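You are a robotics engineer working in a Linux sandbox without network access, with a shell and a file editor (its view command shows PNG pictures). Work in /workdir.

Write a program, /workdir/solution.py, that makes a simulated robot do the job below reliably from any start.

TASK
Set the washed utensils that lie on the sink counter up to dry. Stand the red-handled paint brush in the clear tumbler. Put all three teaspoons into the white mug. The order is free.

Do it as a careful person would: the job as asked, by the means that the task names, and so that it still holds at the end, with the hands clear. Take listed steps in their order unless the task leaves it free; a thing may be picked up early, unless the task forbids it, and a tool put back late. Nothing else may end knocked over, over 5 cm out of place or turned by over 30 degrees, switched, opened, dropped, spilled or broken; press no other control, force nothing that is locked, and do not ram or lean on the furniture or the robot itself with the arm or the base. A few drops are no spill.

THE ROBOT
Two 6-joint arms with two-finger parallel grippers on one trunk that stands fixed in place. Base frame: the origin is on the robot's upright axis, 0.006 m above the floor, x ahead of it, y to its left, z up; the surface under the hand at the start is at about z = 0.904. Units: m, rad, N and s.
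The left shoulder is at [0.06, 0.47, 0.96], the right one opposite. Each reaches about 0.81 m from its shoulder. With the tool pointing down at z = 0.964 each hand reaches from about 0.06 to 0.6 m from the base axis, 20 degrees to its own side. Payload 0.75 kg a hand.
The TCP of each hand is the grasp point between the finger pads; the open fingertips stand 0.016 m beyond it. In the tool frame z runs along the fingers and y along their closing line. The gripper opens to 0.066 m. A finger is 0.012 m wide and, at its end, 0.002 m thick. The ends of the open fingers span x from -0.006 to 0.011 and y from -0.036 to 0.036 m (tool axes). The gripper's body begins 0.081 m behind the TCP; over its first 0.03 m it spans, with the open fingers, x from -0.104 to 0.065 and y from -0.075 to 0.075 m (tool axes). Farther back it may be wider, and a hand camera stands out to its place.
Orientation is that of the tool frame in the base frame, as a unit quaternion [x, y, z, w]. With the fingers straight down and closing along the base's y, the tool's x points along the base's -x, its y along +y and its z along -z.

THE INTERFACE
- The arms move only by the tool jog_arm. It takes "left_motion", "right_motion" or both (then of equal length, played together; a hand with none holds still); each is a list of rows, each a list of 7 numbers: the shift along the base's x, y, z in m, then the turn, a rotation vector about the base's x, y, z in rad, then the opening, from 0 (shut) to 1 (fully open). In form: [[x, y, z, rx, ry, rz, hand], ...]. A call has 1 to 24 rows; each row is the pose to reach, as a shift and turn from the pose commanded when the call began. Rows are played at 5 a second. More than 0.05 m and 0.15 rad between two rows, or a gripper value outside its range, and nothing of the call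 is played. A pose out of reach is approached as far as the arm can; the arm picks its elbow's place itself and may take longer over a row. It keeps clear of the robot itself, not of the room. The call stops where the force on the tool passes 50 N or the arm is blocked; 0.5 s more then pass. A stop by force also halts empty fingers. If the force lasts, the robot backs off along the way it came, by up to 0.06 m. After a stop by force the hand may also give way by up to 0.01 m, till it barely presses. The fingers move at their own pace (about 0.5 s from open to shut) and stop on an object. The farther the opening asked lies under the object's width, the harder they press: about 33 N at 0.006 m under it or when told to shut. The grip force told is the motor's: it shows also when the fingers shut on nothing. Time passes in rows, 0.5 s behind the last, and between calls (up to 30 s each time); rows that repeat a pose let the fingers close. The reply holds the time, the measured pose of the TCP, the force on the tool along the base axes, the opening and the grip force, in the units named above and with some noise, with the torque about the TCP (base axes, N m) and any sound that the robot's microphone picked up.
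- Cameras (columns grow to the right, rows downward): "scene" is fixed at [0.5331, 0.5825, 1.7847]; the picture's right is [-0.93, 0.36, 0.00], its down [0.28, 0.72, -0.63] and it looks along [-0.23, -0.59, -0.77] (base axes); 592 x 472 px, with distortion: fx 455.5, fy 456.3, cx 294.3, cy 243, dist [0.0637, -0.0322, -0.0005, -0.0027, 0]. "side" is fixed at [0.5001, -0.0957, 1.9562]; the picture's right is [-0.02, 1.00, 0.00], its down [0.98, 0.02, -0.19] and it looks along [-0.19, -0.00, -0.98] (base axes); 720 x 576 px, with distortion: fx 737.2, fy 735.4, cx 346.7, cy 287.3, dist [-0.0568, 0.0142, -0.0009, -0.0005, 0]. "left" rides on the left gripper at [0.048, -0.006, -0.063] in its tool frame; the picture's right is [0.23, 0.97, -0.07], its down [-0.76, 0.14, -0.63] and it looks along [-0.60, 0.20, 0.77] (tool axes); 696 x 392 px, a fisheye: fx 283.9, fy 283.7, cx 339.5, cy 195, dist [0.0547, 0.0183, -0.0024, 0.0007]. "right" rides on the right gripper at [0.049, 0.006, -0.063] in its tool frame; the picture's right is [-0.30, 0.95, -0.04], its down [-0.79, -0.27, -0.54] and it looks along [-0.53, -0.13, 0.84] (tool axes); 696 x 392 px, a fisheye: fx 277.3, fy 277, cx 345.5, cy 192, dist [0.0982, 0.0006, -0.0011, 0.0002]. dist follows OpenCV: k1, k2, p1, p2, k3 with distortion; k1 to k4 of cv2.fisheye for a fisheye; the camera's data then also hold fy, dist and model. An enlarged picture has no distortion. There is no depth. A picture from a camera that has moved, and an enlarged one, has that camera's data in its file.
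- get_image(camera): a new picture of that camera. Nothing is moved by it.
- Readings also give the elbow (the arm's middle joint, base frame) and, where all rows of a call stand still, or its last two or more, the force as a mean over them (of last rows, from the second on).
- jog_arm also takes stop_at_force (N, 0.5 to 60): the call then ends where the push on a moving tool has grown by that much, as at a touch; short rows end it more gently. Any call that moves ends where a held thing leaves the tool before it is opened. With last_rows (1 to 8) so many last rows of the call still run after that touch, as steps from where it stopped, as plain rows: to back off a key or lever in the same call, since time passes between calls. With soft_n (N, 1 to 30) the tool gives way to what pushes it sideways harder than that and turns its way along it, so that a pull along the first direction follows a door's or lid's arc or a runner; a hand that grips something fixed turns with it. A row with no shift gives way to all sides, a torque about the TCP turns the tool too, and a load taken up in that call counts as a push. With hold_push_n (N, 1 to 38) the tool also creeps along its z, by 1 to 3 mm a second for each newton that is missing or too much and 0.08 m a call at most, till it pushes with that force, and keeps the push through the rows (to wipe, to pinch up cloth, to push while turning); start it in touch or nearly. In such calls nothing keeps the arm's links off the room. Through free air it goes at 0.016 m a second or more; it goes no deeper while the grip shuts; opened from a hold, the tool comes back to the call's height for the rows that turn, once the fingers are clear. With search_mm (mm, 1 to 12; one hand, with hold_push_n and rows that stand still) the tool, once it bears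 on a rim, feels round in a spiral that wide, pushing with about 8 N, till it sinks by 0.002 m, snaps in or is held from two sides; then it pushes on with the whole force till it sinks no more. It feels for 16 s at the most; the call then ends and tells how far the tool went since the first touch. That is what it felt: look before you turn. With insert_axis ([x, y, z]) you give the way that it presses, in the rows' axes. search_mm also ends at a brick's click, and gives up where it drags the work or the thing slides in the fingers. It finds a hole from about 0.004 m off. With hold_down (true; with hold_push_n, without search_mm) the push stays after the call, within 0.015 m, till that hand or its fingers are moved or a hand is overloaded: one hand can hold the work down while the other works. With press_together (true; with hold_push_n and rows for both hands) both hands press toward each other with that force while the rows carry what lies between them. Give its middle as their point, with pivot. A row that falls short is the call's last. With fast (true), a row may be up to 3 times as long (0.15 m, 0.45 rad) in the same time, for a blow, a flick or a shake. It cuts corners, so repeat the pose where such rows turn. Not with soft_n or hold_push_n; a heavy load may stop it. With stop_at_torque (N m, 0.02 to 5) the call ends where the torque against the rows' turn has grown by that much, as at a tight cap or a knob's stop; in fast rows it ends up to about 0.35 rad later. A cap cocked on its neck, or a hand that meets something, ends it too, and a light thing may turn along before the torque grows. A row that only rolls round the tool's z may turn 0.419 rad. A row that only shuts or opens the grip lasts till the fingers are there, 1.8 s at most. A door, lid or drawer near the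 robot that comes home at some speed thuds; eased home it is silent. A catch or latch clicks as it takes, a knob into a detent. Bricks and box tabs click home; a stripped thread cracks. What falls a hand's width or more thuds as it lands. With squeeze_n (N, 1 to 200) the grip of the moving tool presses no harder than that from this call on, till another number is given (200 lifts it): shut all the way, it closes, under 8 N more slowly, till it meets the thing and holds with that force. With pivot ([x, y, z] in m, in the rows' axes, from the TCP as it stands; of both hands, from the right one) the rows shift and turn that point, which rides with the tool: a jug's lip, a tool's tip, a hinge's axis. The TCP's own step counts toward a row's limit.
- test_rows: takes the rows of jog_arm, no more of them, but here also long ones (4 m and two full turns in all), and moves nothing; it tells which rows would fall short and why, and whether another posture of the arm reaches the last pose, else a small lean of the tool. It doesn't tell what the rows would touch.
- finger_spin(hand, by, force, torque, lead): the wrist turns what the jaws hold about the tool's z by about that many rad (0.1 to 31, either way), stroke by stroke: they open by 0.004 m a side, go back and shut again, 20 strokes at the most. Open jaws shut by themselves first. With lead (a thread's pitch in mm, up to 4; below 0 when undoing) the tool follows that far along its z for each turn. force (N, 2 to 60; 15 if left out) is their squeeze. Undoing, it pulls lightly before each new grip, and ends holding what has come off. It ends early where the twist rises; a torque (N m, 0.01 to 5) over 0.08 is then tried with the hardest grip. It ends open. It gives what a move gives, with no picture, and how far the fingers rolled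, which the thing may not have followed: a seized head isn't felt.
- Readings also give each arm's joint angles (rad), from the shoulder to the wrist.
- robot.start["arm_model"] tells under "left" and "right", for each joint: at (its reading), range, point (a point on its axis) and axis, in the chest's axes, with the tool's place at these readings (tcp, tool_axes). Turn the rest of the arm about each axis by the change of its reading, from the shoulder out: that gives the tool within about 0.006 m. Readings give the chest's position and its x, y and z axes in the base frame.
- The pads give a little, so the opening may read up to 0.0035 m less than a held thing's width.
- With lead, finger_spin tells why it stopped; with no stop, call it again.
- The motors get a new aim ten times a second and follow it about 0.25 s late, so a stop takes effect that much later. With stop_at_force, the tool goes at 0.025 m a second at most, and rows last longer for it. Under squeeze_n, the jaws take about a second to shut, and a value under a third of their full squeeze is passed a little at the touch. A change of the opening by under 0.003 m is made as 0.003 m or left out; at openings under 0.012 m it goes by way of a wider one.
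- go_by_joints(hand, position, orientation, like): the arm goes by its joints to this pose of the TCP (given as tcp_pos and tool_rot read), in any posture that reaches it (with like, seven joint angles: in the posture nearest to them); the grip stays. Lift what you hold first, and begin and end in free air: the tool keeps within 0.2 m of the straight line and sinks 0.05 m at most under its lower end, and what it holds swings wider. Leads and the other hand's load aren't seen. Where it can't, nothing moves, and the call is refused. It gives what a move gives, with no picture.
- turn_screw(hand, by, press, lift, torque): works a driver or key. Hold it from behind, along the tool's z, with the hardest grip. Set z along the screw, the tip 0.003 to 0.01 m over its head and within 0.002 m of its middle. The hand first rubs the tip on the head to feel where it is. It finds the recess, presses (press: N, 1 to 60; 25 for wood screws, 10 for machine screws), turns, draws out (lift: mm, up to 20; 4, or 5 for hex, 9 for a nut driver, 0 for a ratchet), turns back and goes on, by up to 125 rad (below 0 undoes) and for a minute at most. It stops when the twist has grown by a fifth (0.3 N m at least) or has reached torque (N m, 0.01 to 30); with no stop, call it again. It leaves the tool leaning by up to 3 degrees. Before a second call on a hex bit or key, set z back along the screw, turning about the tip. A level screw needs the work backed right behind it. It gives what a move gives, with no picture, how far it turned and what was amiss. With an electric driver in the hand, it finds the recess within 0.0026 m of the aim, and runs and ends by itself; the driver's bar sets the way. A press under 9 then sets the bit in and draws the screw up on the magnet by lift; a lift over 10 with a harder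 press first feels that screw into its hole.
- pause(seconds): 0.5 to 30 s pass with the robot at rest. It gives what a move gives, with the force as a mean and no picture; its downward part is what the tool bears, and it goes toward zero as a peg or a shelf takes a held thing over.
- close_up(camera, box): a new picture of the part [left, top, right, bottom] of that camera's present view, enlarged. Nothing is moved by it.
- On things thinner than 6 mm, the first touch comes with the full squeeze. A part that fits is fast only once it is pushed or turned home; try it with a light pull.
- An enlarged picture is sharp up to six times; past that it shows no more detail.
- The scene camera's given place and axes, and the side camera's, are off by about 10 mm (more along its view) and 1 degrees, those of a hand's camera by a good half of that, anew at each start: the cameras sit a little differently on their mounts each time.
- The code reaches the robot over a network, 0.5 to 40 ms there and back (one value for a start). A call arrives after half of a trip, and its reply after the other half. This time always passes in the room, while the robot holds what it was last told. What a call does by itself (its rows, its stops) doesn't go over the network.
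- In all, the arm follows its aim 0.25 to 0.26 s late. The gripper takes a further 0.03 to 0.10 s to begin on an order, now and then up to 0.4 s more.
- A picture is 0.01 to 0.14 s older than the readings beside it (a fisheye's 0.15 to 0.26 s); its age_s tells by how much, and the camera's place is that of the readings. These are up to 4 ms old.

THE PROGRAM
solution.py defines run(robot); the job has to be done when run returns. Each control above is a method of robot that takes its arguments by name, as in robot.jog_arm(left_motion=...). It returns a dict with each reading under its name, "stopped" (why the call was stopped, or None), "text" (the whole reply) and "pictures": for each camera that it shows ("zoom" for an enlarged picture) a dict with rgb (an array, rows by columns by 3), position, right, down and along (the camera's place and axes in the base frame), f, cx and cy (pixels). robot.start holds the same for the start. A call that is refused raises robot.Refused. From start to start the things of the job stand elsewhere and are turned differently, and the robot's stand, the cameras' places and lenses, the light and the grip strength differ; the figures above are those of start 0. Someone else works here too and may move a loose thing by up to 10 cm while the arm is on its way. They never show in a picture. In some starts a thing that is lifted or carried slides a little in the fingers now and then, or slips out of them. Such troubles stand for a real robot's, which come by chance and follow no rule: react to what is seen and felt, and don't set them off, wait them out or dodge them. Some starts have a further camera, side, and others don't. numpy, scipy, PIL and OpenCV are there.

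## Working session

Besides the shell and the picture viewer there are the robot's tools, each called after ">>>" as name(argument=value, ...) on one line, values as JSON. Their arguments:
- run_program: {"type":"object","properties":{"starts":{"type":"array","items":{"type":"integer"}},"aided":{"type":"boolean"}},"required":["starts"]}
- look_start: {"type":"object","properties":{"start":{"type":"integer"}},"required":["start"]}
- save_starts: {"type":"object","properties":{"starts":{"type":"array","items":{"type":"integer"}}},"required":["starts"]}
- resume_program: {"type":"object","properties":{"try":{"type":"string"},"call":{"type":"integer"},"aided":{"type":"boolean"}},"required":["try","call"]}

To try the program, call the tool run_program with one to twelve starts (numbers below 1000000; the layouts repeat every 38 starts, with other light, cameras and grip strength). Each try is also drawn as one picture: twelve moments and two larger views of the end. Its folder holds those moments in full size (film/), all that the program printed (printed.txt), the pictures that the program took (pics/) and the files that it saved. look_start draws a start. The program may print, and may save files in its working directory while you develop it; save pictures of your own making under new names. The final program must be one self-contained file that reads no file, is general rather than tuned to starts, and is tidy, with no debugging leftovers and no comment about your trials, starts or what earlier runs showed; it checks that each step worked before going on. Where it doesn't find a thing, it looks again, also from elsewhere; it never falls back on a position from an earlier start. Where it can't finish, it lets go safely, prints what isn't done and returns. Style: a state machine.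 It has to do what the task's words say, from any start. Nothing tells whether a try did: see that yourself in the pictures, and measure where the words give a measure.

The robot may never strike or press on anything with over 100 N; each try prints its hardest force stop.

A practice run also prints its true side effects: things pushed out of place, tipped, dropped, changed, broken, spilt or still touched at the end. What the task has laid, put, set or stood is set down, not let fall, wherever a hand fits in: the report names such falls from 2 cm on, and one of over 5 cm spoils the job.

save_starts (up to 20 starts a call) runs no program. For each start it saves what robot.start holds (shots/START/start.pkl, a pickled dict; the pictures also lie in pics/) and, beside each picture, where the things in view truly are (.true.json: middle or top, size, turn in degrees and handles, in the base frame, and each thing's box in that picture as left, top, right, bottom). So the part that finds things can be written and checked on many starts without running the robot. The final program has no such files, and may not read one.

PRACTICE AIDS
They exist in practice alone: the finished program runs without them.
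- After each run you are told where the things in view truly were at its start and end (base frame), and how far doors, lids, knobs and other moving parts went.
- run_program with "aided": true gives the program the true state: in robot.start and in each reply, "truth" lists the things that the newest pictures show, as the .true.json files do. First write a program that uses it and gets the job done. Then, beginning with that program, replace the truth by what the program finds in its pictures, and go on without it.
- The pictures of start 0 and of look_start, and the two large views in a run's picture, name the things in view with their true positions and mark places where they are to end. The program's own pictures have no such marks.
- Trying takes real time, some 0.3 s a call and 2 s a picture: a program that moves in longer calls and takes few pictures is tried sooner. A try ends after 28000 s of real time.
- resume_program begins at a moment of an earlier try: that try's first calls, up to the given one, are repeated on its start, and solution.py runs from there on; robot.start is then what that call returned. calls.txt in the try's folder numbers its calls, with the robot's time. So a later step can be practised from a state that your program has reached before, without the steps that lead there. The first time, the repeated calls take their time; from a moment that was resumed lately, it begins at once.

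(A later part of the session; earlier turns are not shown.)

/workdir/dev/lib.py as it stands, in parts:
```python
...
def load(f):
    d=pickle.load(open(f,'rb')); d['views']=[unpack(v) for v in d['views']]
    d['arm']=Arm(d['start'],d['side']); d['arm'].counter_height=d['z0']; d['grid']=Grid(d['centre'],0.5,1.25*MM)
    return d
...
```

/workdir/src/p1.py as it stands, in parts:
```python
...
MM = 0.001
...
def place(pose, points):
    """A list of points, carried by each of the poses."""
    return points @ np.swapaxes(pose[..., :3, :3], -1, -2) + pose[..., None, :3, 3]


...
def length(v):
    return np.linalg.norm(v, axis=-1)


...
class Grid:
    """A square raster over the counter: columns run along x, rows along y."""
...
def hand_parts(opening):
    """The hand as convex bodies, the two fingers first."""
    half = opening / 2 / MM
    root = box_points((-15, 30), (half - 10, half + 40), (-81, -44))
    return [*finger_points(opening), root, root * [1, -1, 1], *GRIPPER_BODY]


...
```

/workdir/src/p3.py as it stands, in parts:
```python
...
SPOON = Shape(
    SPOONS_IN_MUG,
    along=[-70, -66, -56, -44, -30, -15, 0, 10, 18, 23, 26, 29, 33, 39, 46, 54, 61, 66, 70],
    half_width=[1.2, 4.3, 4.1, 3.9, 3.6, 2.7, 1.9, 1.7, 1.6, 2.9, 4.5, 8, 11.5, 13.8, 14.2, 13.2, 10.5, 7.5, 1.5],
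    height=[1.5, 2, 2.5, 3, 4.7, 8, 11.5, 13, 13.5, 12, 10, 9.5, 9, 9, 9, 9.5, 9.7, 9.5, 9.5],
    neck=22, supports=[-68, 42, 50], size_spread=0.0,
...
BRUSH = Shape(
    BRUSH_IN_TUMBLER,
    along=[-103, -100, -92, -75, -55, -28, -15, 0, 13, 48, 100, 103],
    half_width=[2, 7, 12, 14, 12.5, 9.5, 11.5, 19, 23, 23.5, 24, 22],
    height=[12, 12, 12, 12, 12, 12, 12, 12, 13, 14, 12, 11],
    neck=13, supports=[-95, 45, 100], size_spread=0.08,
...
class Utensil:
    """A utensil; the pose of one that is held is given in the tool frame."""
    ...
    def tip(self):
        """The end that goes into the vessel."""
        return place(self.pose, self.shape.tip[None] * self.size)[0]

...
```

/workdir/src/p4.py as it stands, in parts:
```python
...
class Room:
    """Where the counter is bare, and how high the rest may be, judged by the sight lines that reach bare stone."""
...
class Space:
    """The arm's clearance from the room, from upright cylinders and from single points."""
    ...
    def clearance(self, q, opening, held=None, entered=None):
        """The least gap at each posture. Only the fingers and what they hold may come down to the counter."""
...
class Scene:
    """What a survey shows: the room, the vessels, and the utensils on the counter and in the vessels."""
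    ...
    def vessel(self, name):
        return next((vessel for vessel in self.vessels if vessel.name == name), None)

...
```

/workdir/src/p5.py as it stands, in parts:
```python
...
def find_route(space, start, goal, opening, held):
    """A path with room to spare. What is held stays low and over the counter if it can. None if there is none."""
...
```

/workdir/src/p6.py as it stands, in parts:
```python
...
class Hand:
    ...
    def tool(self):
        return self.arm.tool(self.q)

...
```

View /workdir/runs/014_start35/film.png

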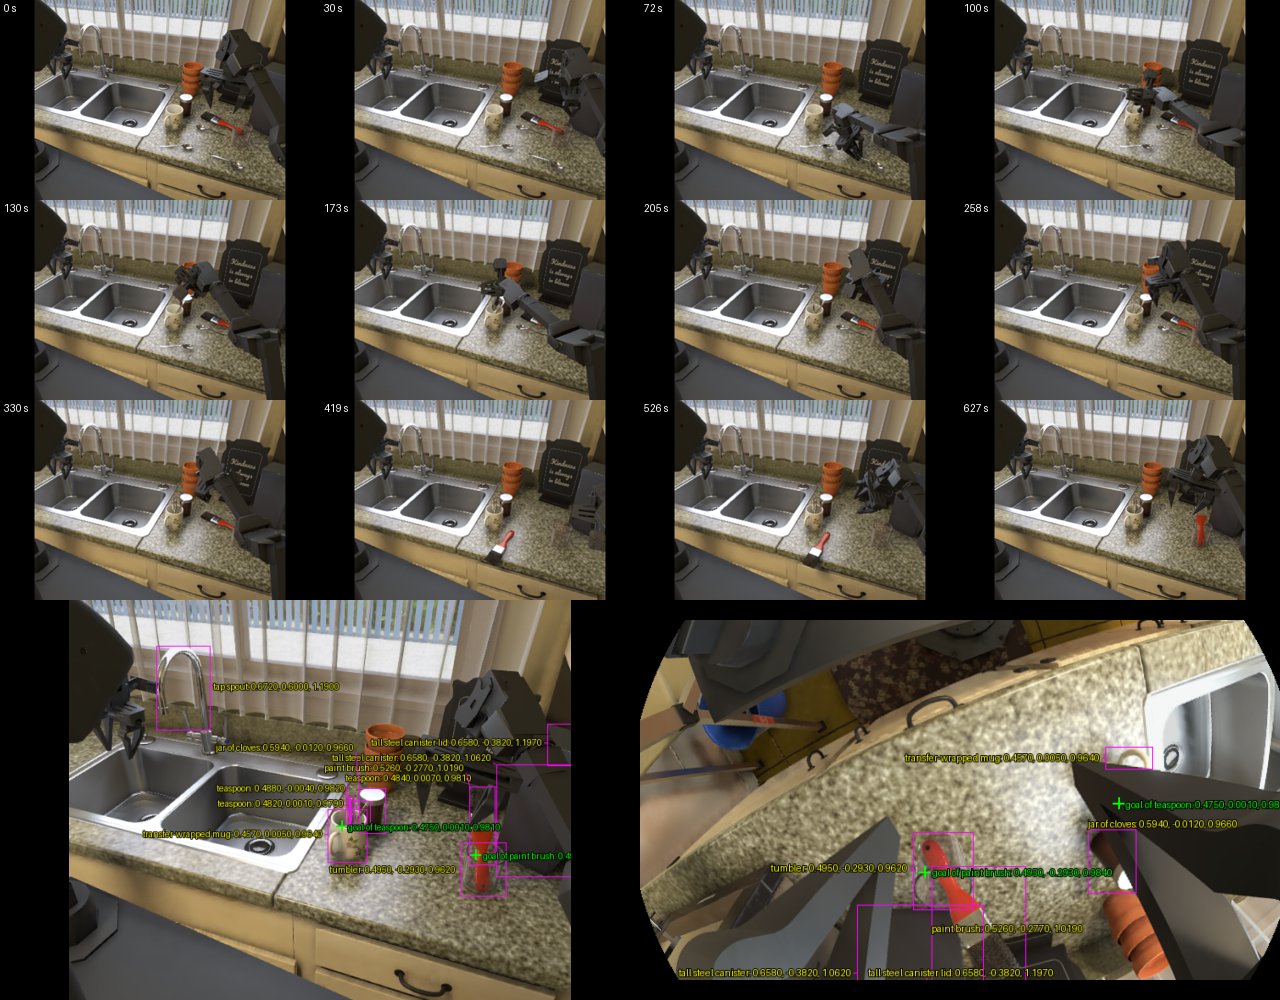

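```bash
cd /workdir && cat dev/lg.sh; W=190 dev/lg.sh 014_start35 '  move|rim ' | tail -120
```

```text
#!/bin/bash
# usage: lg.sh RUN [grep -v pattern]
grep -Ev "${2:-  move|STATE}" /workdir/runs/$1/log.txt | sed -E 's/np\.float(32|64)\(([^)]*)\)/\2/g; s/array\(\[ */[/g; s/ *\]\)/]/g; s/  +/ /g; s/, /,/g; s/teaspoon/s/g; s/paint brush/b/g; s/tumbler/t/g; s/'"'"'//g' | cut -c1-${W:-170}
 437 spoons [(1.46,0.0)] 0.63
 440 survey 12 [(b,[0.581,-0.201]),(s,[0.507,-0.166])] [s,s] [(jar,[0.587,-0.01]),(mug,[0.471,0.001]),(t,[0.49 ,-0.292])]
 440 STATE CHOOSE 135
 442 plans [(3.4,-22/-0/0,None),(4.2,-5/-0/0,-23/20/0)]
 442 STATE APPROACH 135
 478 hover 13 0.66 [-0.6 0.2]
 478 STATE GRASP 141
 498 shut 6.2 23.6 tip 0.6 off [ 0.5 -0.7 -0.7]
 505 CALL 149 jog_arm stopped in row 6 (right hand): the held thing left the tool; the commanded pose is now the measured one []
 505 STATE RECOVER 149
 512 held 14 0.40 open 0.0 tip [-29. 18. -34.] roll -73
 515 again 0.19293055
 517 STATE SURVEY 156
 577 spoons [(1.43,0.0)] 0
 580 survey 15 [(b,[0.581,-0.201]),(s,[0.506,-0.173])] [s,s] [(jar,[0.588,-0.01]),(mug,[0.469,0.003]),(t,[0.489,-0.293])]
 580 STATE CHOOSE 174
 581 plans [(7.8,-22/-0/0,None),(8.8,-22/-0/0,-23/20/0)]
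 581 STATE APPROACH 174
 616 hover 16 0.72 [-0.2 -2.2]
 616 STATE GRASP 180
 628 shut 6.5 28.1 tip -0.1 off [-0.1 0.2 0.1]
 634 held 17 0.79 open 6.5 tip [ 1. -0. -2.] roll -0
 634 STATE CARRY 190
 634 carry (1.7,[-0.27 ,-0.12 ,-0.955])
 644 STATE AIM 191
 647 held 18 0.65 open 6.2 tip [-1. -3. 10.] roll 9
 647 STATE CARRY 194
 647 carry (1.0,[-0.27 ,-0.12 ,-0.955])
 651 STATE AIM 195
 653 held 19 0.80 open 6.2 tip [-1. 3. -8.] roll 2
 653 STATE CARRY 198
 653 carry (2.0,[-0.289,-0.061,-0.955])
 656 STATE AIM 199
 658 held 20 0.66 open 6.2 tip [ 0. -3. 7.] roll 3
 658 STATE CARRY 202
 658 carry (1.2,[-0.289,-0.061,-0.955])
 661 STATE AIM 203
 663 held 21 0.72 open 6.2 tip [-0. -0. -5.] roll 10
 663 STATE INSERT 206
 677 bottom 22 0.0062 [-1. 0. 2.]
 677 STATE RELEASE 212
 682 STATE SURVEY 214
 722 spoons [] 0.47
 724 survey 23 [(b,[0.581,-0.201])] [s,s] [(jar,[0.586,-0.009]),(mug,[0.469,0.001]),(t,[0.489,-0.292])]
 724 STATE CHOOSE 232
 725 plans [(3.0,30/20/0,29/-20/0),(7.6,29/10/-14,None)]
 725 STATE APPROACH 232
 741 hover 24 0.80 [ 1. -0.2]
 741 STATE GRASP 237
 753 shut 48.7 18.0 tip 0.4 off [-2.7 -0.1 0.5]
 759 held 25 0.64 open 48.7 tip [ 4. -1. 5.] roll -1
 759 STATE SET_DOWN 248
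 759 NOROUTE 26
 760 NOROUTE 27
 773 held 28 0.58 open 48.7 tip [2. 1. 4.] roll -8
 787 laid 0.74 [ 1.5 -0. ]
 787 STATE CHOOSE 258
 788 plans [(0.6,29/-20/0,None),(6.6,30/0/0,29/-20/0)]
 788 STATE APPROACH 258
 796 hover 29 0.80 [-1.7 0.5]
 796 STATE GRASP 263
 825 shut 49.0 18.3 tip 0.8 off [ 2.3 2.2 -0.1]
 831 held 30 0.74 open 49.0 tip [-6. -2. 10.] roll -13
 831 STATE CARRY 279
 831 carry (0.0,[0.309,0.343,0.887])
 835 CALL 280 jog_arm stopped in row 5 (right hand): the held thing left the tool; the commanded pose is now the measured one []
 835 STATE RECOVER 280
 840 held 31 0.64 open 0.0 tip [-32. 11. 36.] roll 75
 844 again 0.5640721
 844 STATE SURVEY 286
 896 spoons [] 0.36
 898 survey 32 [(b,[0.356,-0.086])] [s] [(jar,[0.588,-0.01]),(mug,[0.469,0.003]),(t,[0.49 ,-0.292])]
 898 STATE CARRY 303
 898 carry (0.0,[0.048,-0.459,0.887])
 915 STATE AIM 304
 918 held 33 0.26 open 0.0 tip [ 17. -3. -24.] roll -26
 922 again -0.008960696
 924 STATE RECOVER 310
 926 STATE SURVEY 311
 976 spoons [] 0.96
 979 survey 34 [(b,[0.356,-0.086])] [s,s,s] [(jar,[0.587,-0.009]),(mug,[0.47 ,0.001]),(t,[0.49 ,-0.292])]
 979 STATE CHOOSE 329
 980 plans [(0.6,29/-20/0,None),(6.6,30/0/0,29/-20/0)]
 980 STATE APPROACH 329
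 1010 hover 35 0.78 [-0.5 0.2]
 1010 STATE GRASP 334
 1046 shut 49.0 18.1 tip 0.8 off [ 2.2 0.4 -0. ]
 1056 held 36 0.77 open 48.7 tip [-3. -1. 9.] roll -3
 1056 STATE CARRY 350
 1056 carry (0.0,[0.422,0.188,0.887])
 1063 CALL 351 jog_arm stopped in row 5 (right hand): the held thing left the tool; the commanded pose is now the measured one []
 1063 STATE RECOVER 351
 1070 held 37 0.56 open 0.0 tip [-24. -5. 42.] roll -15
 1076 again 0.23000656
 1078 STATE SURVEY 358
 1144 spoons [] 0.5
 1146 survey 38 [(b,[0.336,-0.078])] [s,s,s] [(jar,[0.588,-0.01]),(mug,[0.469,0.003]),(t,[0.49 ,-0.292])]
 1146 STATE CHOOSE 376
 1147 plans [(0.6,29/-20/0,None),(6.6,29/0/0,29/-20/0)]
 1147 STATE APPROACH 376
 1190 hover 39 0.78 [ 0.7 -0.2]
 1190 STATE GRASP 382
 1220 shut 48.7 18.5 tip 0.9 off [ 2.9 -0.8 0. ]
 1227 held 40 0.80 open 48.7 tip [-7. 1. 9.] roll -11
 1227 STATE CARRY 398
 1227 carry (0.0,[0.374,0.271,0.887])
 1241 STATE AIM 400
 1244 held 41 0.77 open 48.7 tip [-4. -0. 12.] roll -2
 1244 STATE CARRY 403
 1244 carry (0.0,[0.422,0.188,0.887])
 1248 STATE AIM 404
 1251 held 42 0.75 open 48.7 tip [0. 0. 1.] roll -5
 1251 STATE INSERT 407
 1263 bottom 43 0.0487 [2. 1. 1.]
 1263 STATE RELEASE 413
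 1268 STATE SURVEY 415
 1305 spoons [] 0.85
 1308 survey 44 [] [s,s,b] [(jar,[0.587,-0.009]),(mug,[0.469,0.003]),(t,[0.489,-0.291])]
 1308 STATE CHOOSE 433
 1308 STATE FINISH 433
```

```bash
cd /workdir && cat dev/show.py | head -50; S=0.6 python3 dev/show.py 014_start35 30:0 30:1 36:0 36:1 40:0 40:1; sed -n '275,284p;346,353p' runs/014_start35/calls.txt | cut -c1-220
```

```text
from lib import *
# usage: show.py RUN n[:view] ...   overlays of dumps
run=sys.argv[1]; ims=[]; S=int(__import__('os').environ.get('S',400)); N=int(__import__('os').environ.get('N',4))
SH={'teaspoon':SPOON,'paint brush':BRUSH}
for a in sys.argv[2:]:
    n,_,k=a.partition(':'); f=glob.glob(f'/workdir/runs/{run}/{int(n):03d}_*.pkl')[0]; d=load(f); v=d['views'][int(k or 0)]
    im=v.rgb[...,::-1].copy(); T=d['arm'].tool(d['q'])
    def draw(P,c,r=1):
        for p in v.project(P): cv2.circle(im,(int(round(p[0])),int(round(p[1]))),r,c,-1)
    if d.get('held'): h=d['held']; draw(place(T@h[1],SH[h[0]].points*h[2]),(0,255,0))
    if 'lying' in d: h=d['lying']; draw(place(h[1],SH[h[0]].points*h[2]),(0,255,0))
    for r in d.get('rims',[])+([d['rim']] if 'rim' in d else []): draw(rim_lines(r),(255,0,255),2)
    for P in d.get('lines',[]): draw(P,(0,255,255))
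    h,w=im.shape[:2]; m=max(h,w); im=cv2.copyMakeBorder(im,0,m-h,0,m-w,cv2.BORDER_CONSTANT)
    im=cv2.resize(im,(S,S),interpolation=cv2.INTER_AREA); cv2.putText(im,a+' '+f.split('_')[-1][:-4],(4,14),0,0.5,(0,255,255),1); ims.append(im)
sheet(ims,min(N,len(ims)))
275 403.0 s jog_arm
276 404.9 s jog_arm
277 404.9 s close_up
278 405.0 s close_up
279 405.0 s close_up
280 407.6 s jog_arm
281 409.5 s jog_arm
282 409.5 s close_up
283 409.6 s close_up
284 409.6 s close_up
346 501.2 s jog_arm
347 503.1 s jog_arm
348 503.1 s close_up
349 503.2 s close_up
350 503.2 s close_up
351 505.7 s jog_arm
352 507.8 s jog_arm
353 507.8 s close_upTraceback (most recent call last):
  File "/workdir/dev/show.py", line 3, in <module>
    run=sys.argv[1]; ims=[]; S=int(__import__('os').environ.get('S',400)); N=int(__import__('os').environ.get('N',4))
                               ~~~^^^^^^^^^^^^^^^^^^^^^^^^^^^^^^^^^^^^^^^
ValueError: invalid literal for int() with base 10: '0.6'
```

View /tmp/a.jpg

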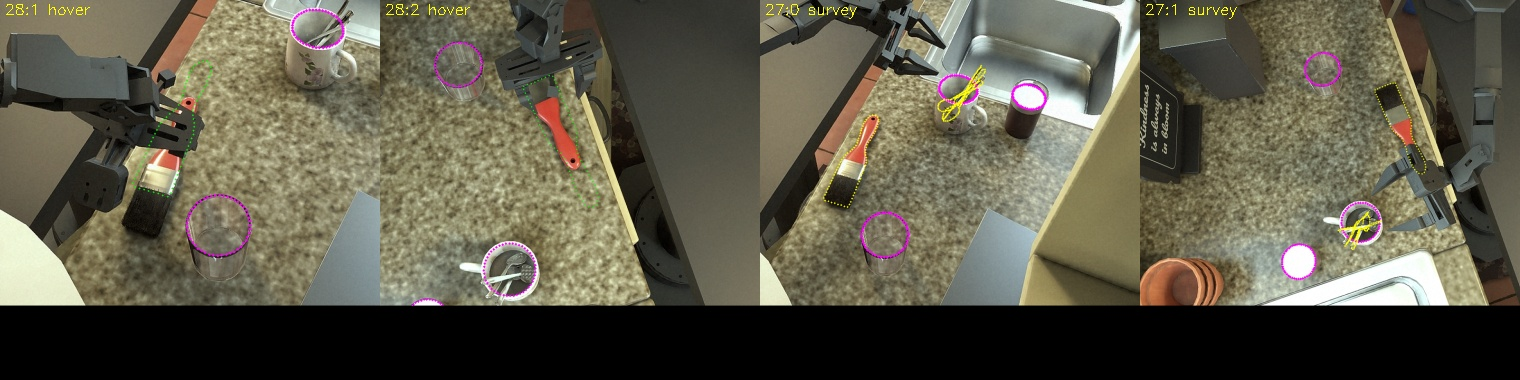

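```bash
cd /workdir/dev && S=480 N=3 python3 show.py 014_start35 30:0 30:1 30:2 36:0 36:1 31:1
```

```text
(no output)
```

View /tmp/a.jpg

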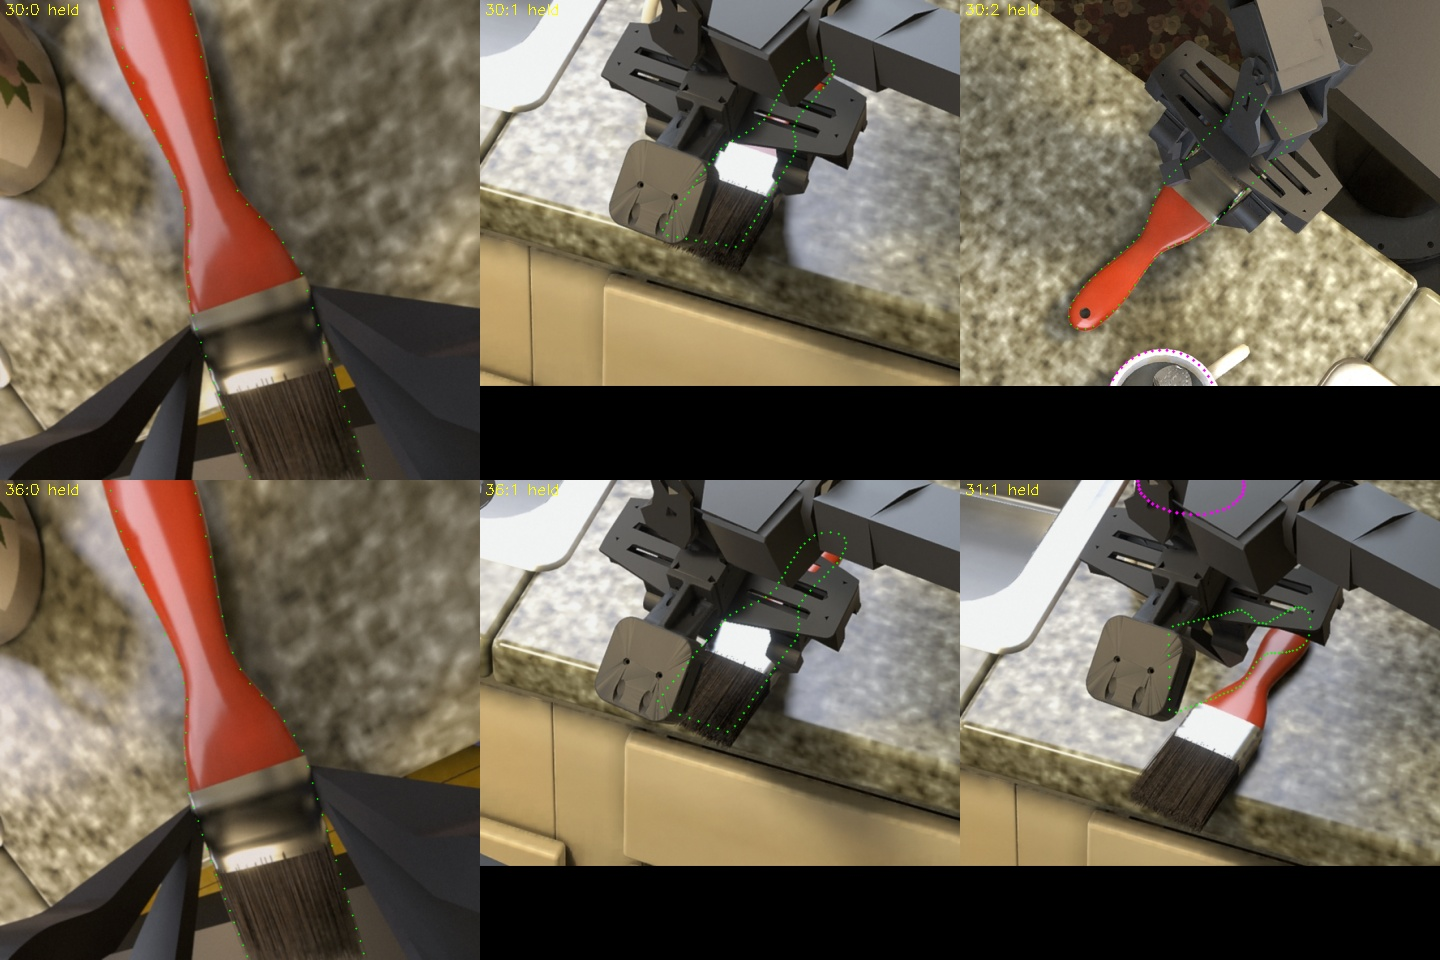

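```bash
cd /workdir && W=170 dev/lg.sh 014_start1 '  move|STATE' | grep -n -B14 -A22 'bottom 3[0-9]' | sed -n 1,90p; for s in 7 19 30 8; do echo == $s; grep -E 'CALL|NOROUTE|NOPLAN|again' runs/014_start$s/log.txt | cut -c1-150; done
```

```text
78- 750 held 26 0.79 open 2.1 tip [-1. -2. -2.] roll -83
79- 766 laid 0.55 [7. 3.2]
80- 821 spoons [(1.25,0.0)] 1.02
81- 823 survey 27 [(b,[0.468,-0.151]),(s,[0.442,-0.264])] [s] [(jar,[0.749,0.059]),(mug,[0.543,0.1]),(t,[0.604,-0.286])]
82- 824 plans [(2.8,-22/10/0,None),(9.1,-5/-0/0,-23/20/0)]
83- 850 hover 28 0.62 [ 2.5 -3.2]
84- 850 rim t scene 0.86 1.00 [ 1. -0.]
85- 850 rim t side 0.76 0.77 [-0. 2.]
86- 874 shut 6.6 20.4 tip 0.6 off [-0.3 -1.5 -0.7]
87- 879 held 29 0.76 open 6.5 tip [ 4. -1. 1.] roll 11
88- 879 carry (1.3,[-0.075,-0.129,-0.989])
89- 891 held 30 0.72 open 6.5 tip [ 2. -1. -1.] roll 13
90- 891 rim mug scene 0.59 0.45 [1. 4.]
91- 891 rim mug side 0.74 0.59 [-1. 0.]
92: 904 bottom 31 0.0065 [ 1. -1. 3.]
93- 904 rim mug scene 0.50 0.54 [0. 0.]
94- 904 rim mug side 0.64 0.76 [-1. 0.]
95- 946 spoons [] 0.63
96- 949 survey 32 [(b,[0.468,-0.151])] [s,s,s] [(jar,[0.75 ,0.059]),(mug,[0.542,0.102]),(t,[0.605,-0.285])]
97- 949 plans [(1.2,29/0/0,None),(2.7,29/0/0,29/-10/0)]
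98- 968 hover 33 0.71 [1.5 0.2]
99- 968 rim mug scene 0.92 0.43 [ 2. -2.]
100- 968 rim mug side 0.84 0.69 [-1. 0.]
101- 968 rim t scene 0.81 1.00 [ 0. -1.]
102- 968 rim t side 0.72 0.84 [-0. 1.]
103- 984 shut 49.1 18.0 tip -0.1 off [-1.7 2.7 0.1]
104- 989 held 34 0.60 open 49.0 tip [ 3. -2. 7.] roll 1
105- 989 carry (0.1,[0.462,-0. ,0.887])
106- 1002 held 35 0.56 open 49.0 tip [ 1. -1. -1.] roll 5
107- 1002 rim t scene 0.36 0.43 [ 4. -0.]
108- 1002 rim t side 0.25 0.49 [-0. -3.]
109: 1016 bottom 36 0.049 [-1. 0. 3.]
110- 1016 rim t right 0.26 0.45 [1. 3.]
111- 1016 rim t scene 0.49 0.37 [ 6. -1.]
112- 1060 spoons [] 0.64
113- 1063 survey 37 [] [s,s,s,b] [(jar,[0.749,0.059]),(mug,[0.544,0.099]),(t,[0.605,-0.285])]
== 7
== 19
  210 again 0.057099566
== 30
== 8
```

```bash
cd /workdir && W=170 dev/lg.sh 014_start1 '  move' | sed -n 48,118p; W=170 dev/lg.sh 014_start19 '  move' | sed -n 1,24p
```

```text
 326 plans [(6.5,-6/-30/7,-22/10/0),(9.4,-22/-0/21,None),(18.3,-5/20/-42,-22/10/0)]
 326 STATE APPROACH 103
 348 hover 11 0.66 [-1. -2.9]
 348 rim mug scene 0.85 1.00 [ 2. -2.]
 348 rim mug side 0.86 1.00 [ 0. -2.]
 348 rim t scene 0.88 0.65 [ 1. -0.]
 348 rim t side 0.72 0.71 [0. 2.]
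 348 STATE GRASP 108
 362 shut 5.5 18.5 tip 0.2 off [-1.3 -0.9 0.6]
 369 held 12 0.54 open 5.5 tip [ 1. -3. 7.] roll -3
 369 STATE SET_DOWN 118
 380 held 13 0.58 open 5.5 tip [ 0. -1. 2.] roll -3
 401 laid 0.65 [-0.7 -1.3]
 401 STATE CHOOSE 128
 402 plans [(2.7,-22/10/0,None),(9.0,-5/-0/0,-22/10/0),(22.3,-5/20/-42,-22/10/0)]
 402 STATE APPROACH 128
 416 hover 14 0.72 [ 0.9 -1. ]
 416 rim t scene 0.85 1.00 [ 1. -0.]
 416 rim t side 0.77 0.75 [0. 2.]
 416 STATE GRASP 133
 434 shut 6.4 18.8 tip -0.5 off [1.2 0.6 0.7]
 443 held 15 0.74 open 6.4 tip [-2. -1. -2.] roll -2
 443 STATE CARRY 143
 443 carry (2.0,[-0.148,-0.256,-0.955])
 455 STATE AIM 144
 458 held 16 0.65 open 6.4 tip [ 3. 3. -5.] roll -11
 458 rim mug scene 0.71 0.59 [-1. 1.]
 458 rim mug side 0.77 0.43 [ 0. -1.]
 458 STATE CARRY 147
 458 carry (2.5,[-0.198,-0.22 ,-0.955])
 462 STATE AIM 148
 465 held 17 0.62 open 6.4 tip [-0. -1. -0.] roll -9
 465 rim mug scene 0.67 0.57 [0. 1.]
 465 rim mug side 0.76 0.48 [ 1. -1.]
 465 STATE INSERT 151
 483 bottom 18 0.0064 [-1. 0. 27.]
 483 rim mug scene 0.76 0.39 [ 3. -2.]
 483 rim mug side 0.68 0.55 [ 1. -1.]
 483 STATE RECOVER 157
 500 held 19 0.74 open 6.4 tip [-2. -2. -1.] roll 0
 500 STATE SURVEY 163
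 577 spoons [] 1.0
 579 survey 20 [(b,[0.468,-0.151])] [s] [(jar,[0.749,0.059]),(mug,[0.543,0.101]),(t,[0.604,-0.286])]
 579 STATE CARRY 180
 579 carry (3.4,[-0.239,-0.174,-0.955])
 615 STATE AIM 181
 619 held 21 0.72 open 6.4 tip [ 0. 0. -1.] roll -1
 619 rim mug scene 0.74 1.00 [ 0. -0.]
 619 STATE INSERT 184
 639 bottom 22 0.0064 [ 1. -0. 6.]
 639 rim mug scene 0.65 0.67 [0. 0.]
 639 rim mug side 0.64 0.51 [-1. -0.]
 639 STATE RELEASE 190
 645 STATE SURVEY 192
 694 spoons [(1.29,0.0)] 0
 697 survey 23 [(b,[0.468,-0.151]),(s,[0.685,-0.085])] [s,s] [(jar,[0.75 ,0.059]),(mug,[0.543,0.1]),(t,[0.604,-0.287])]
 697 STATE CHOOSE 210
 698 plans [(18.3,-5/20/-42,-22/10/0)]
 698 STATE APPROACH 210
 715 hover 24 0.69 [-0.1 1.6]
 715 rim jar scene 0.90 1.00 [ 0. -0.]
 715 rim jar side 0.93 1.00 [-1. 0.]
 715 rim mug side 0.79 1.00 [-0. 0.]
 715 rim t scene 0.83 1.00 [1. 0.]
 715 rim t side 0.72 0.63 [0. 1.]
 715 STATE GRASP 215
 731 shut 2.1 20.7 tip 3.9 off [-2.1 -2.9 -0.9]
 737 held 25 0.75 open 2.1 tip [ 1. 11. -12.] roll -81
 737 STATE SET_DOWN 229
 750 held 26 0.79 open 2.1 tip [-1. -2. -2.] roll -83
 766 laid 0.55 [7. 3.2]
 0 STATE LOCATE 0
 3 STATE SURVEY 2
 88 spoons [(1.47,0.0),(1.3,0.0),(1.43,0.0)] 0.31
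 94 survey 1 [(b,[0.401,-0.038]),(s,[0.496,-0.11]),(s,[0.574,-0.124]),(s,[0.613,-0.254])] [s] [(jar,[0.726,-0.021]),(mug,[0.535,0.032]),(t,[0.41 ,-0.301])]
 94 STATE CHOOSE 26
 113 plans [(8.5,-6/-20/0,-23/20/0),(8.8,-6/-20/7,-23/20/0),(9.7,-5/0/-14,-23/20/0)]
 113 STATE APPROACH 26
 148 hover 2 0.72 [-0.6 0.6]
 148 rim jar scene 0.91 0.49 [ 1. -1.]
 148 rim jar side 0.94 0.59 [0. 1.]
 148 rim mug scene 0.89 0.78 [-2. 2.]
 148 rim mug side 0.93 1.00 [-5. 2.]
 148 rim t scene 0.84 1.00 [ 2. -1.]
 148 STATE GRASP 31
 197 shut 0.0 17.2 tip 1.0 off [-1.3 2.7 -0.6]
 205 held 3 0.74 open 0.0 tip [ -7. -21. 32.] roll 72
 210 again 0.057099566
 212 STATE RECOVER 50
 217 STATE SURVEY 51
 285 spoons [(1.29,0.0),(1.39,0.0),(1.42,0.0)] 0.77
 286 survey 4 [(b,[0.401,-0.035]),(s,[0.503,-0.192]),(s,[0.574,-0.125]),(s,[0.612,-0.255])] [] [(jar,[0.725,-0.021]),(mug,[0.533,0.031]),(t,[0.41 ,-0.301])]
 286 STATE CHOOSE 69
 296 plans [(5.2,-5/-0/0,-23/20/0),(5.9,-6/-20/7,-23/20/0),(6.4,-30/-0/0,None)]
 296 STATE APPROACH 69
```

```bash
cd /workdir/dev && S=400 N=3 python3 show.py 014_start1 35:0 35:1 35:2 36:0 36:1 36:2
```

```text
(no output)
```

View /tmp/a.jpg

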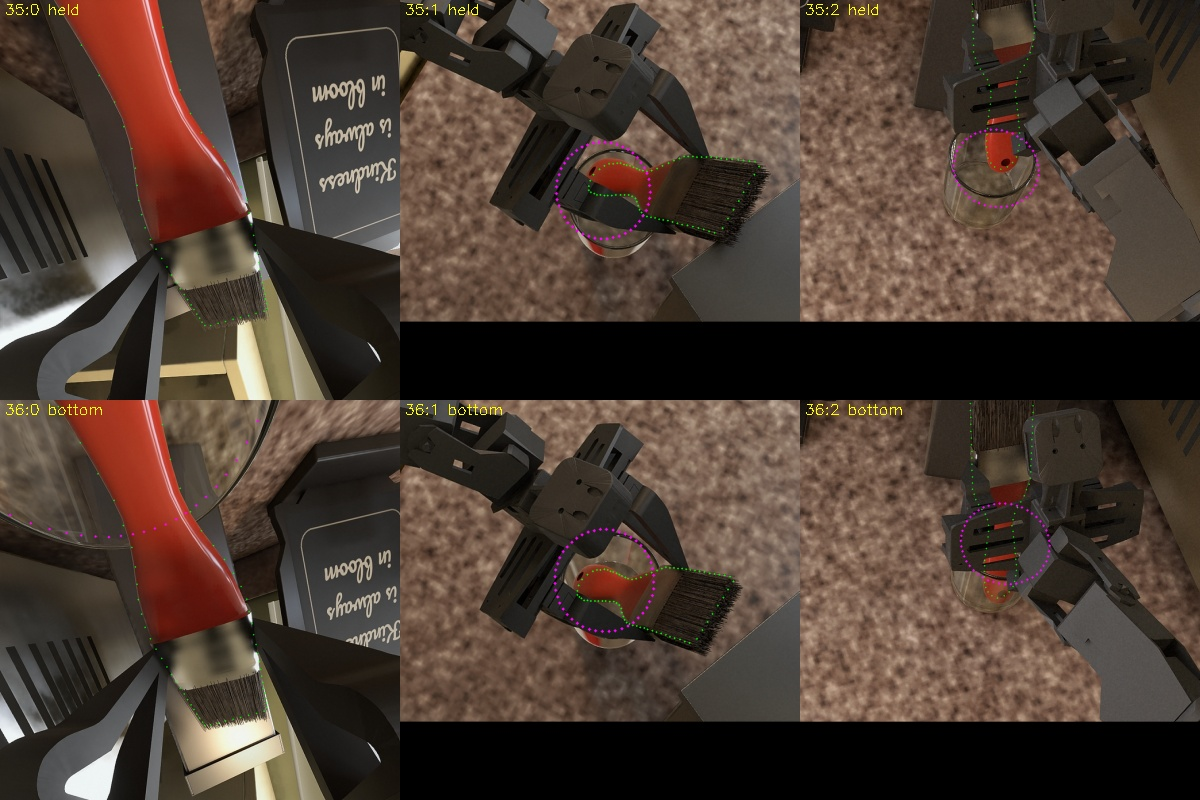

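```bash
cd /workdir/dev && cat lib.py | head -40; grep -A4 ' 989 carry' ../runs/014_start1/log.txt | cut -c1-200; cat > t18.py <<'E'
from lib import *
run,a,b,c=sys.argv[1],*map(int,sys.argv[2:5])
g=lambda n: load(glob.glob(f'/workdir/runs/{run}/{n:03d}_*.pkl')[0])
s,h,e=g(a),g(b),g(c)
arm=s['arm']; grid=Grid(s['centre'],0.5,1.25*MM)
room=None
for f in sorted(glob.glob(f'/workdir/runs/{run}/*_survey.pkl')):
    if int(f.split('/')[-1][:3])<=a: room=Room(load(f)['views'],grid,arm.shoulder,np.array([[9,9,9.]]),room)
sc=Scene(s['views'],room,[],0)
SH={'teaspoon':SPOON,'paint brush':BRUSH}
held=Utensil(SH[h['held'][0]],h['held'][1],h['held'][2])
sp=Space(arm,room,sc.vessels,[sc.mug_handle])
path=find_route(sp,h['q'],e['q'],h['opening'],held)
T=arm.tool(path)
only=Space(arm,room,sc.vessels)
for q,t in list(zip(path,T))[::2]:
    v=sc.vessel('tumbler')
    def d(P):
        out=length((P-v.centre)[:,:2])-v.radius-.0025; over=P[:,2]-v.height
        return np.where((out>0)&(over>0),np.hypot(out,over),np.maximum(out,over)).min()
    print(t[:3,3].round(3),'tip',place(t,held.tip[None])[0].round(3),'clear %.3f'%sp.clearance(q[None],h['opening'],held)[0],'brush %.3f'%d(place(t,held.points)),[round(float(d(place(t,p))),3) for p in hand_parts(h['opening'])])
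E
OMP_NUM_THREADS=1 python3 t18.py 014_start1 32 34 35
```

```text
import pickle,time,sys,glob
exec(''.join(open(f).read() for f in sorted(glob.glob('/workdir/src/p[1-9].py'))))
np.set_printoptions(precision=3,suppress=True,linewidth=200)
def unpack(d):
    L=d['lens']; T=d['told']
    v=View(d['camera'],dict(rgb=cv2.imdecode(d['rgb'],1),f=L[0,0],cx=L[0,2],cy=L[1,2],position=T[:3,3],right=T[:3,0],down=T[:3,1],along=T[:3,2]))
    v.pose=d['pose']; v.clear=cv2.imdecode(d['clear'],0).astype(np.float32); v.edges*=v.clear[...,None]
    return v
def load(f):
    d=pickle.load(open(f,'rb')); d['views']=[unpack(v) for v in d['views']]
    d['arm']=Arm(d['start'],d['side']); d['arm'].counter_height=d['z0']; d['grid']=Grid(d['centre'],0.5,1.25*MM)
    return d
def col(x,n=300): return cv2.resize(cv2.applyColorMap((np.clip(x,0,1)*255).astype(np.uint8),cv2.COLORMAP_TURBO),(n,n),interpolation=cv2.INTER_NEAREST)
def sheet(ims,n,f='/tmp/a.jpg'):
    ims=list(ims)+[ims[0]*0]*(-len(ims)%n); cv2.imwrite(f,np.vstack([np.hstack(ims[i:i+n]) for i in range(0,len(ims),n)]).astype(np.uint8))
SURVEYS=sorted(glob.glob('/workdir/runs/00[78]_start*/001_survey.pkl'),key=lambda f:int(f.split('start')[1].split('/')[0]))
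def tag(f): return f.split('start')[1].split('/')[0]
def log(*a): pass
def revive(x):
    if isinstance(x,str) and x.startswith('SHAPE:'): return globals()[x[6:]]
    if isinstance(x,(list,tuple)): return type(x)(revive(v) for v in x)
    if isinstance(x,dict) and 'CLASS' in x:
        c=globals()[x['CLASS']]; o=c.__new__(c); o.__dict__.update({k:revive(v) for k,v in x.items() if k!='CLASS'}); return o
    return x
def desc(g):
    z = g.tool[:3, 2]
    return f"{(g.tool @ [0.003, 0, 0.011, 1])[0]*1e3:.0f}/{np.degrees(np.arcsin(z[0])):.0f}/{np.degrees(np.arctan2(z[1],-z[2])):.0f}"
def dump(*a,**k): pass
light=lambda x:x
FAR=np.array([[5.,5,0]])
  989 carry (0.1, array([ 0.462, -0.   ,  0.887]))
 1000   move 320 t 455.5 to [ 0.655 -0.286  0.241] err [0.6 3.1 1.2] dq [  0  -5  13   4 -31 -16] s -1.0 F [17.8, 9.0, 5.3]
 1000 STATE AIM 320
 1002 held 35 0.56 open 49.0 tip [ 1. -1. -1.] roll 5
 1002    rim tumbler scene 0.36 0.43 [ 4. -0.]
[ 0.463 -0.12   0.046] tip [ 0.498 -0.259  0.032] clear 0.065 brush 0.065 [0.171, 0.138, 0.16, 0.128, 0.128, 0.231, 0.108, 0.151]
[ 0.476 -0.125  0.051] tip [ 0.499 -0.267  0.037] clear 0.061 brush 0.061 [0.162, 0.125, 0.151, 0.113, 0.115, 0.22, 0.1, 0.144]
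[ 0.488 -0.131  0.056] tip [ 0.499 -0.274  0.041] clear 0.058 brush 0.058 [0.153, 0.112, 0.142, 0.1, 0.104, 0.209, 0.093, 0.139]
[ 0.501 -0.137  0.062] tip [ 0.499 -0.28   0.044] clear 0.055 brush 0.055 [0.145, 0.1, 0.133, 0.088, 0.096, 0.198, 0.087, 0.135]
[ 0.513 -0.144  0.069] tip [ 0.499 -0.286  0.047] clear 0.052 brush 0.052 [0.136, 0.09, 0.125, 0.078, 0.09, 0.189, 0.082, 0.133]
[ 0.525 -0.15   0.076] tip [ 0.5   -0.29   0.049] clear 0.049 brush 0.049 [0.126, 0.08, 0.117, 0.07, 0.087, 0.181, 0.079, 0.131]
[ 0.536 -0.157  0.083] tip [ 0.501 -0.294  0.051] clear 0.045 brush 0.045 [0.116, 0.071, 0.109, 0.066, 0.088, 0.174, 0.076, 0.131]
[ 0.547 -0.165  0.091] tip [ 0.503 -0.297  0.053] clear 0.040 brush 0.040 [0.105, 0.062, 0.102, 0.065, 0.09, 0.168, 0.074, 0.132]
[ 0.558 -0.172  0.099] tip [ 0.505 -0.299  0.054] clear 0.035 brush 0.035 [0.095, 0.054, 0.096, 0.068, 0.092, 0.165, 0.073, 0.133]
[ 0.569 -0.18   0.108] tip [ 0.508 -0.3    0.055] clear 0.029 brush 0.029 [0.084, 0.047, 0.09, 0.07, 0.095, 0.164, 0.073, 0.135]
[ 0.578 -0.188  0.117] tip [ 0.512 -0.301  0.057] clear 0.022 brush 0.022 [0.075, 0.041, 0.086, 0.073, 0.098, 0.164, 0.073, 0.137]
[ 0.588 -0.196  0.127] tip [ 0.516 -0.301  0.058] clear 0.015 brush 0.015 [0.066, 0.04, 0.084, 0.076, 0.101, 0.167, 0.074, 0.14]
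[ 0.597 -0.204  0.136] tip [ 0.522 -0.301  0.06 ] clear 0.011 brush 0.011 [0.061, 0.044, 0.083, 0.079, 0.103, 0.171, 0.076, 0.142]
[ 0.606 -0.212  0.147] tip [ 0.528 -0.3    0.062] clear 0.009 brush 0.009 [0.059, 0.051, 0.084, 0.083, 0.106, 0.176, 0.078, 0.145]
[ 0.614 -0.221  0.157] tip [ 0.534 -0.299  0.065] clear 0.008 brush 0.008 [0.061, 0.06, 0.087, 0.089, 0.11, 0.182, 0.079, 0.147]
[ 0.621 -0.229  0.168] tip [ 0.542 -0.297  0.068] clear 0.007 brush 0.007 [0.066, 0.07, 0.091, 0.096, 0.113, 0.188, 0.081, 0.15]
[ 0.628 -0.237  0.179] tip [ 0.55  -0.296  0.072] clear 0.006 brush 0.006 [0.074, 0.08, 0.098, 0.104, 0.118, 0.196, 0.084, 0.153]
[ 0.634 -0.246  0.19 ] tip [ 0.558 -0.294  0.077] clear 0.004 brush 0.004 [0.084, 0.09, 0.104, 0.111, 0.124, 0.204, 0.088, 0.156]
[ 0.64  -0.254  0.201] tip [ 0.567 -0.292  0.082] clear 0.001 brush 0.001 [0.096, 0.101, 0.113, 0.119, 0.13, 0.214, 0.093, 0.16]
[ 0.645 -0.262  0.213] tip [ 0.576 -0.29   0.089] clear 0.000 brush 0.002 [0.108, 0.112, 0.122, 0.127, 0.138, 0.224, 0.099, 0.165]
[ 0.65  -0.271  0.225] tip [ 0.585 -0.288  0.096] clear -0.012 brush 0.009 [0.121, 0.123, 0.132, 0.135, 0.146, 0.235, 0.106, 0.171]
[ 0.653 -0.279  0.236] tip [ 0.594 -0.285  0.105] clear -0.016 brush 0.018 [0.135, 0.135, 0.143, 0.144, 0.156, 0.246, 0.115, 0.177]
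```

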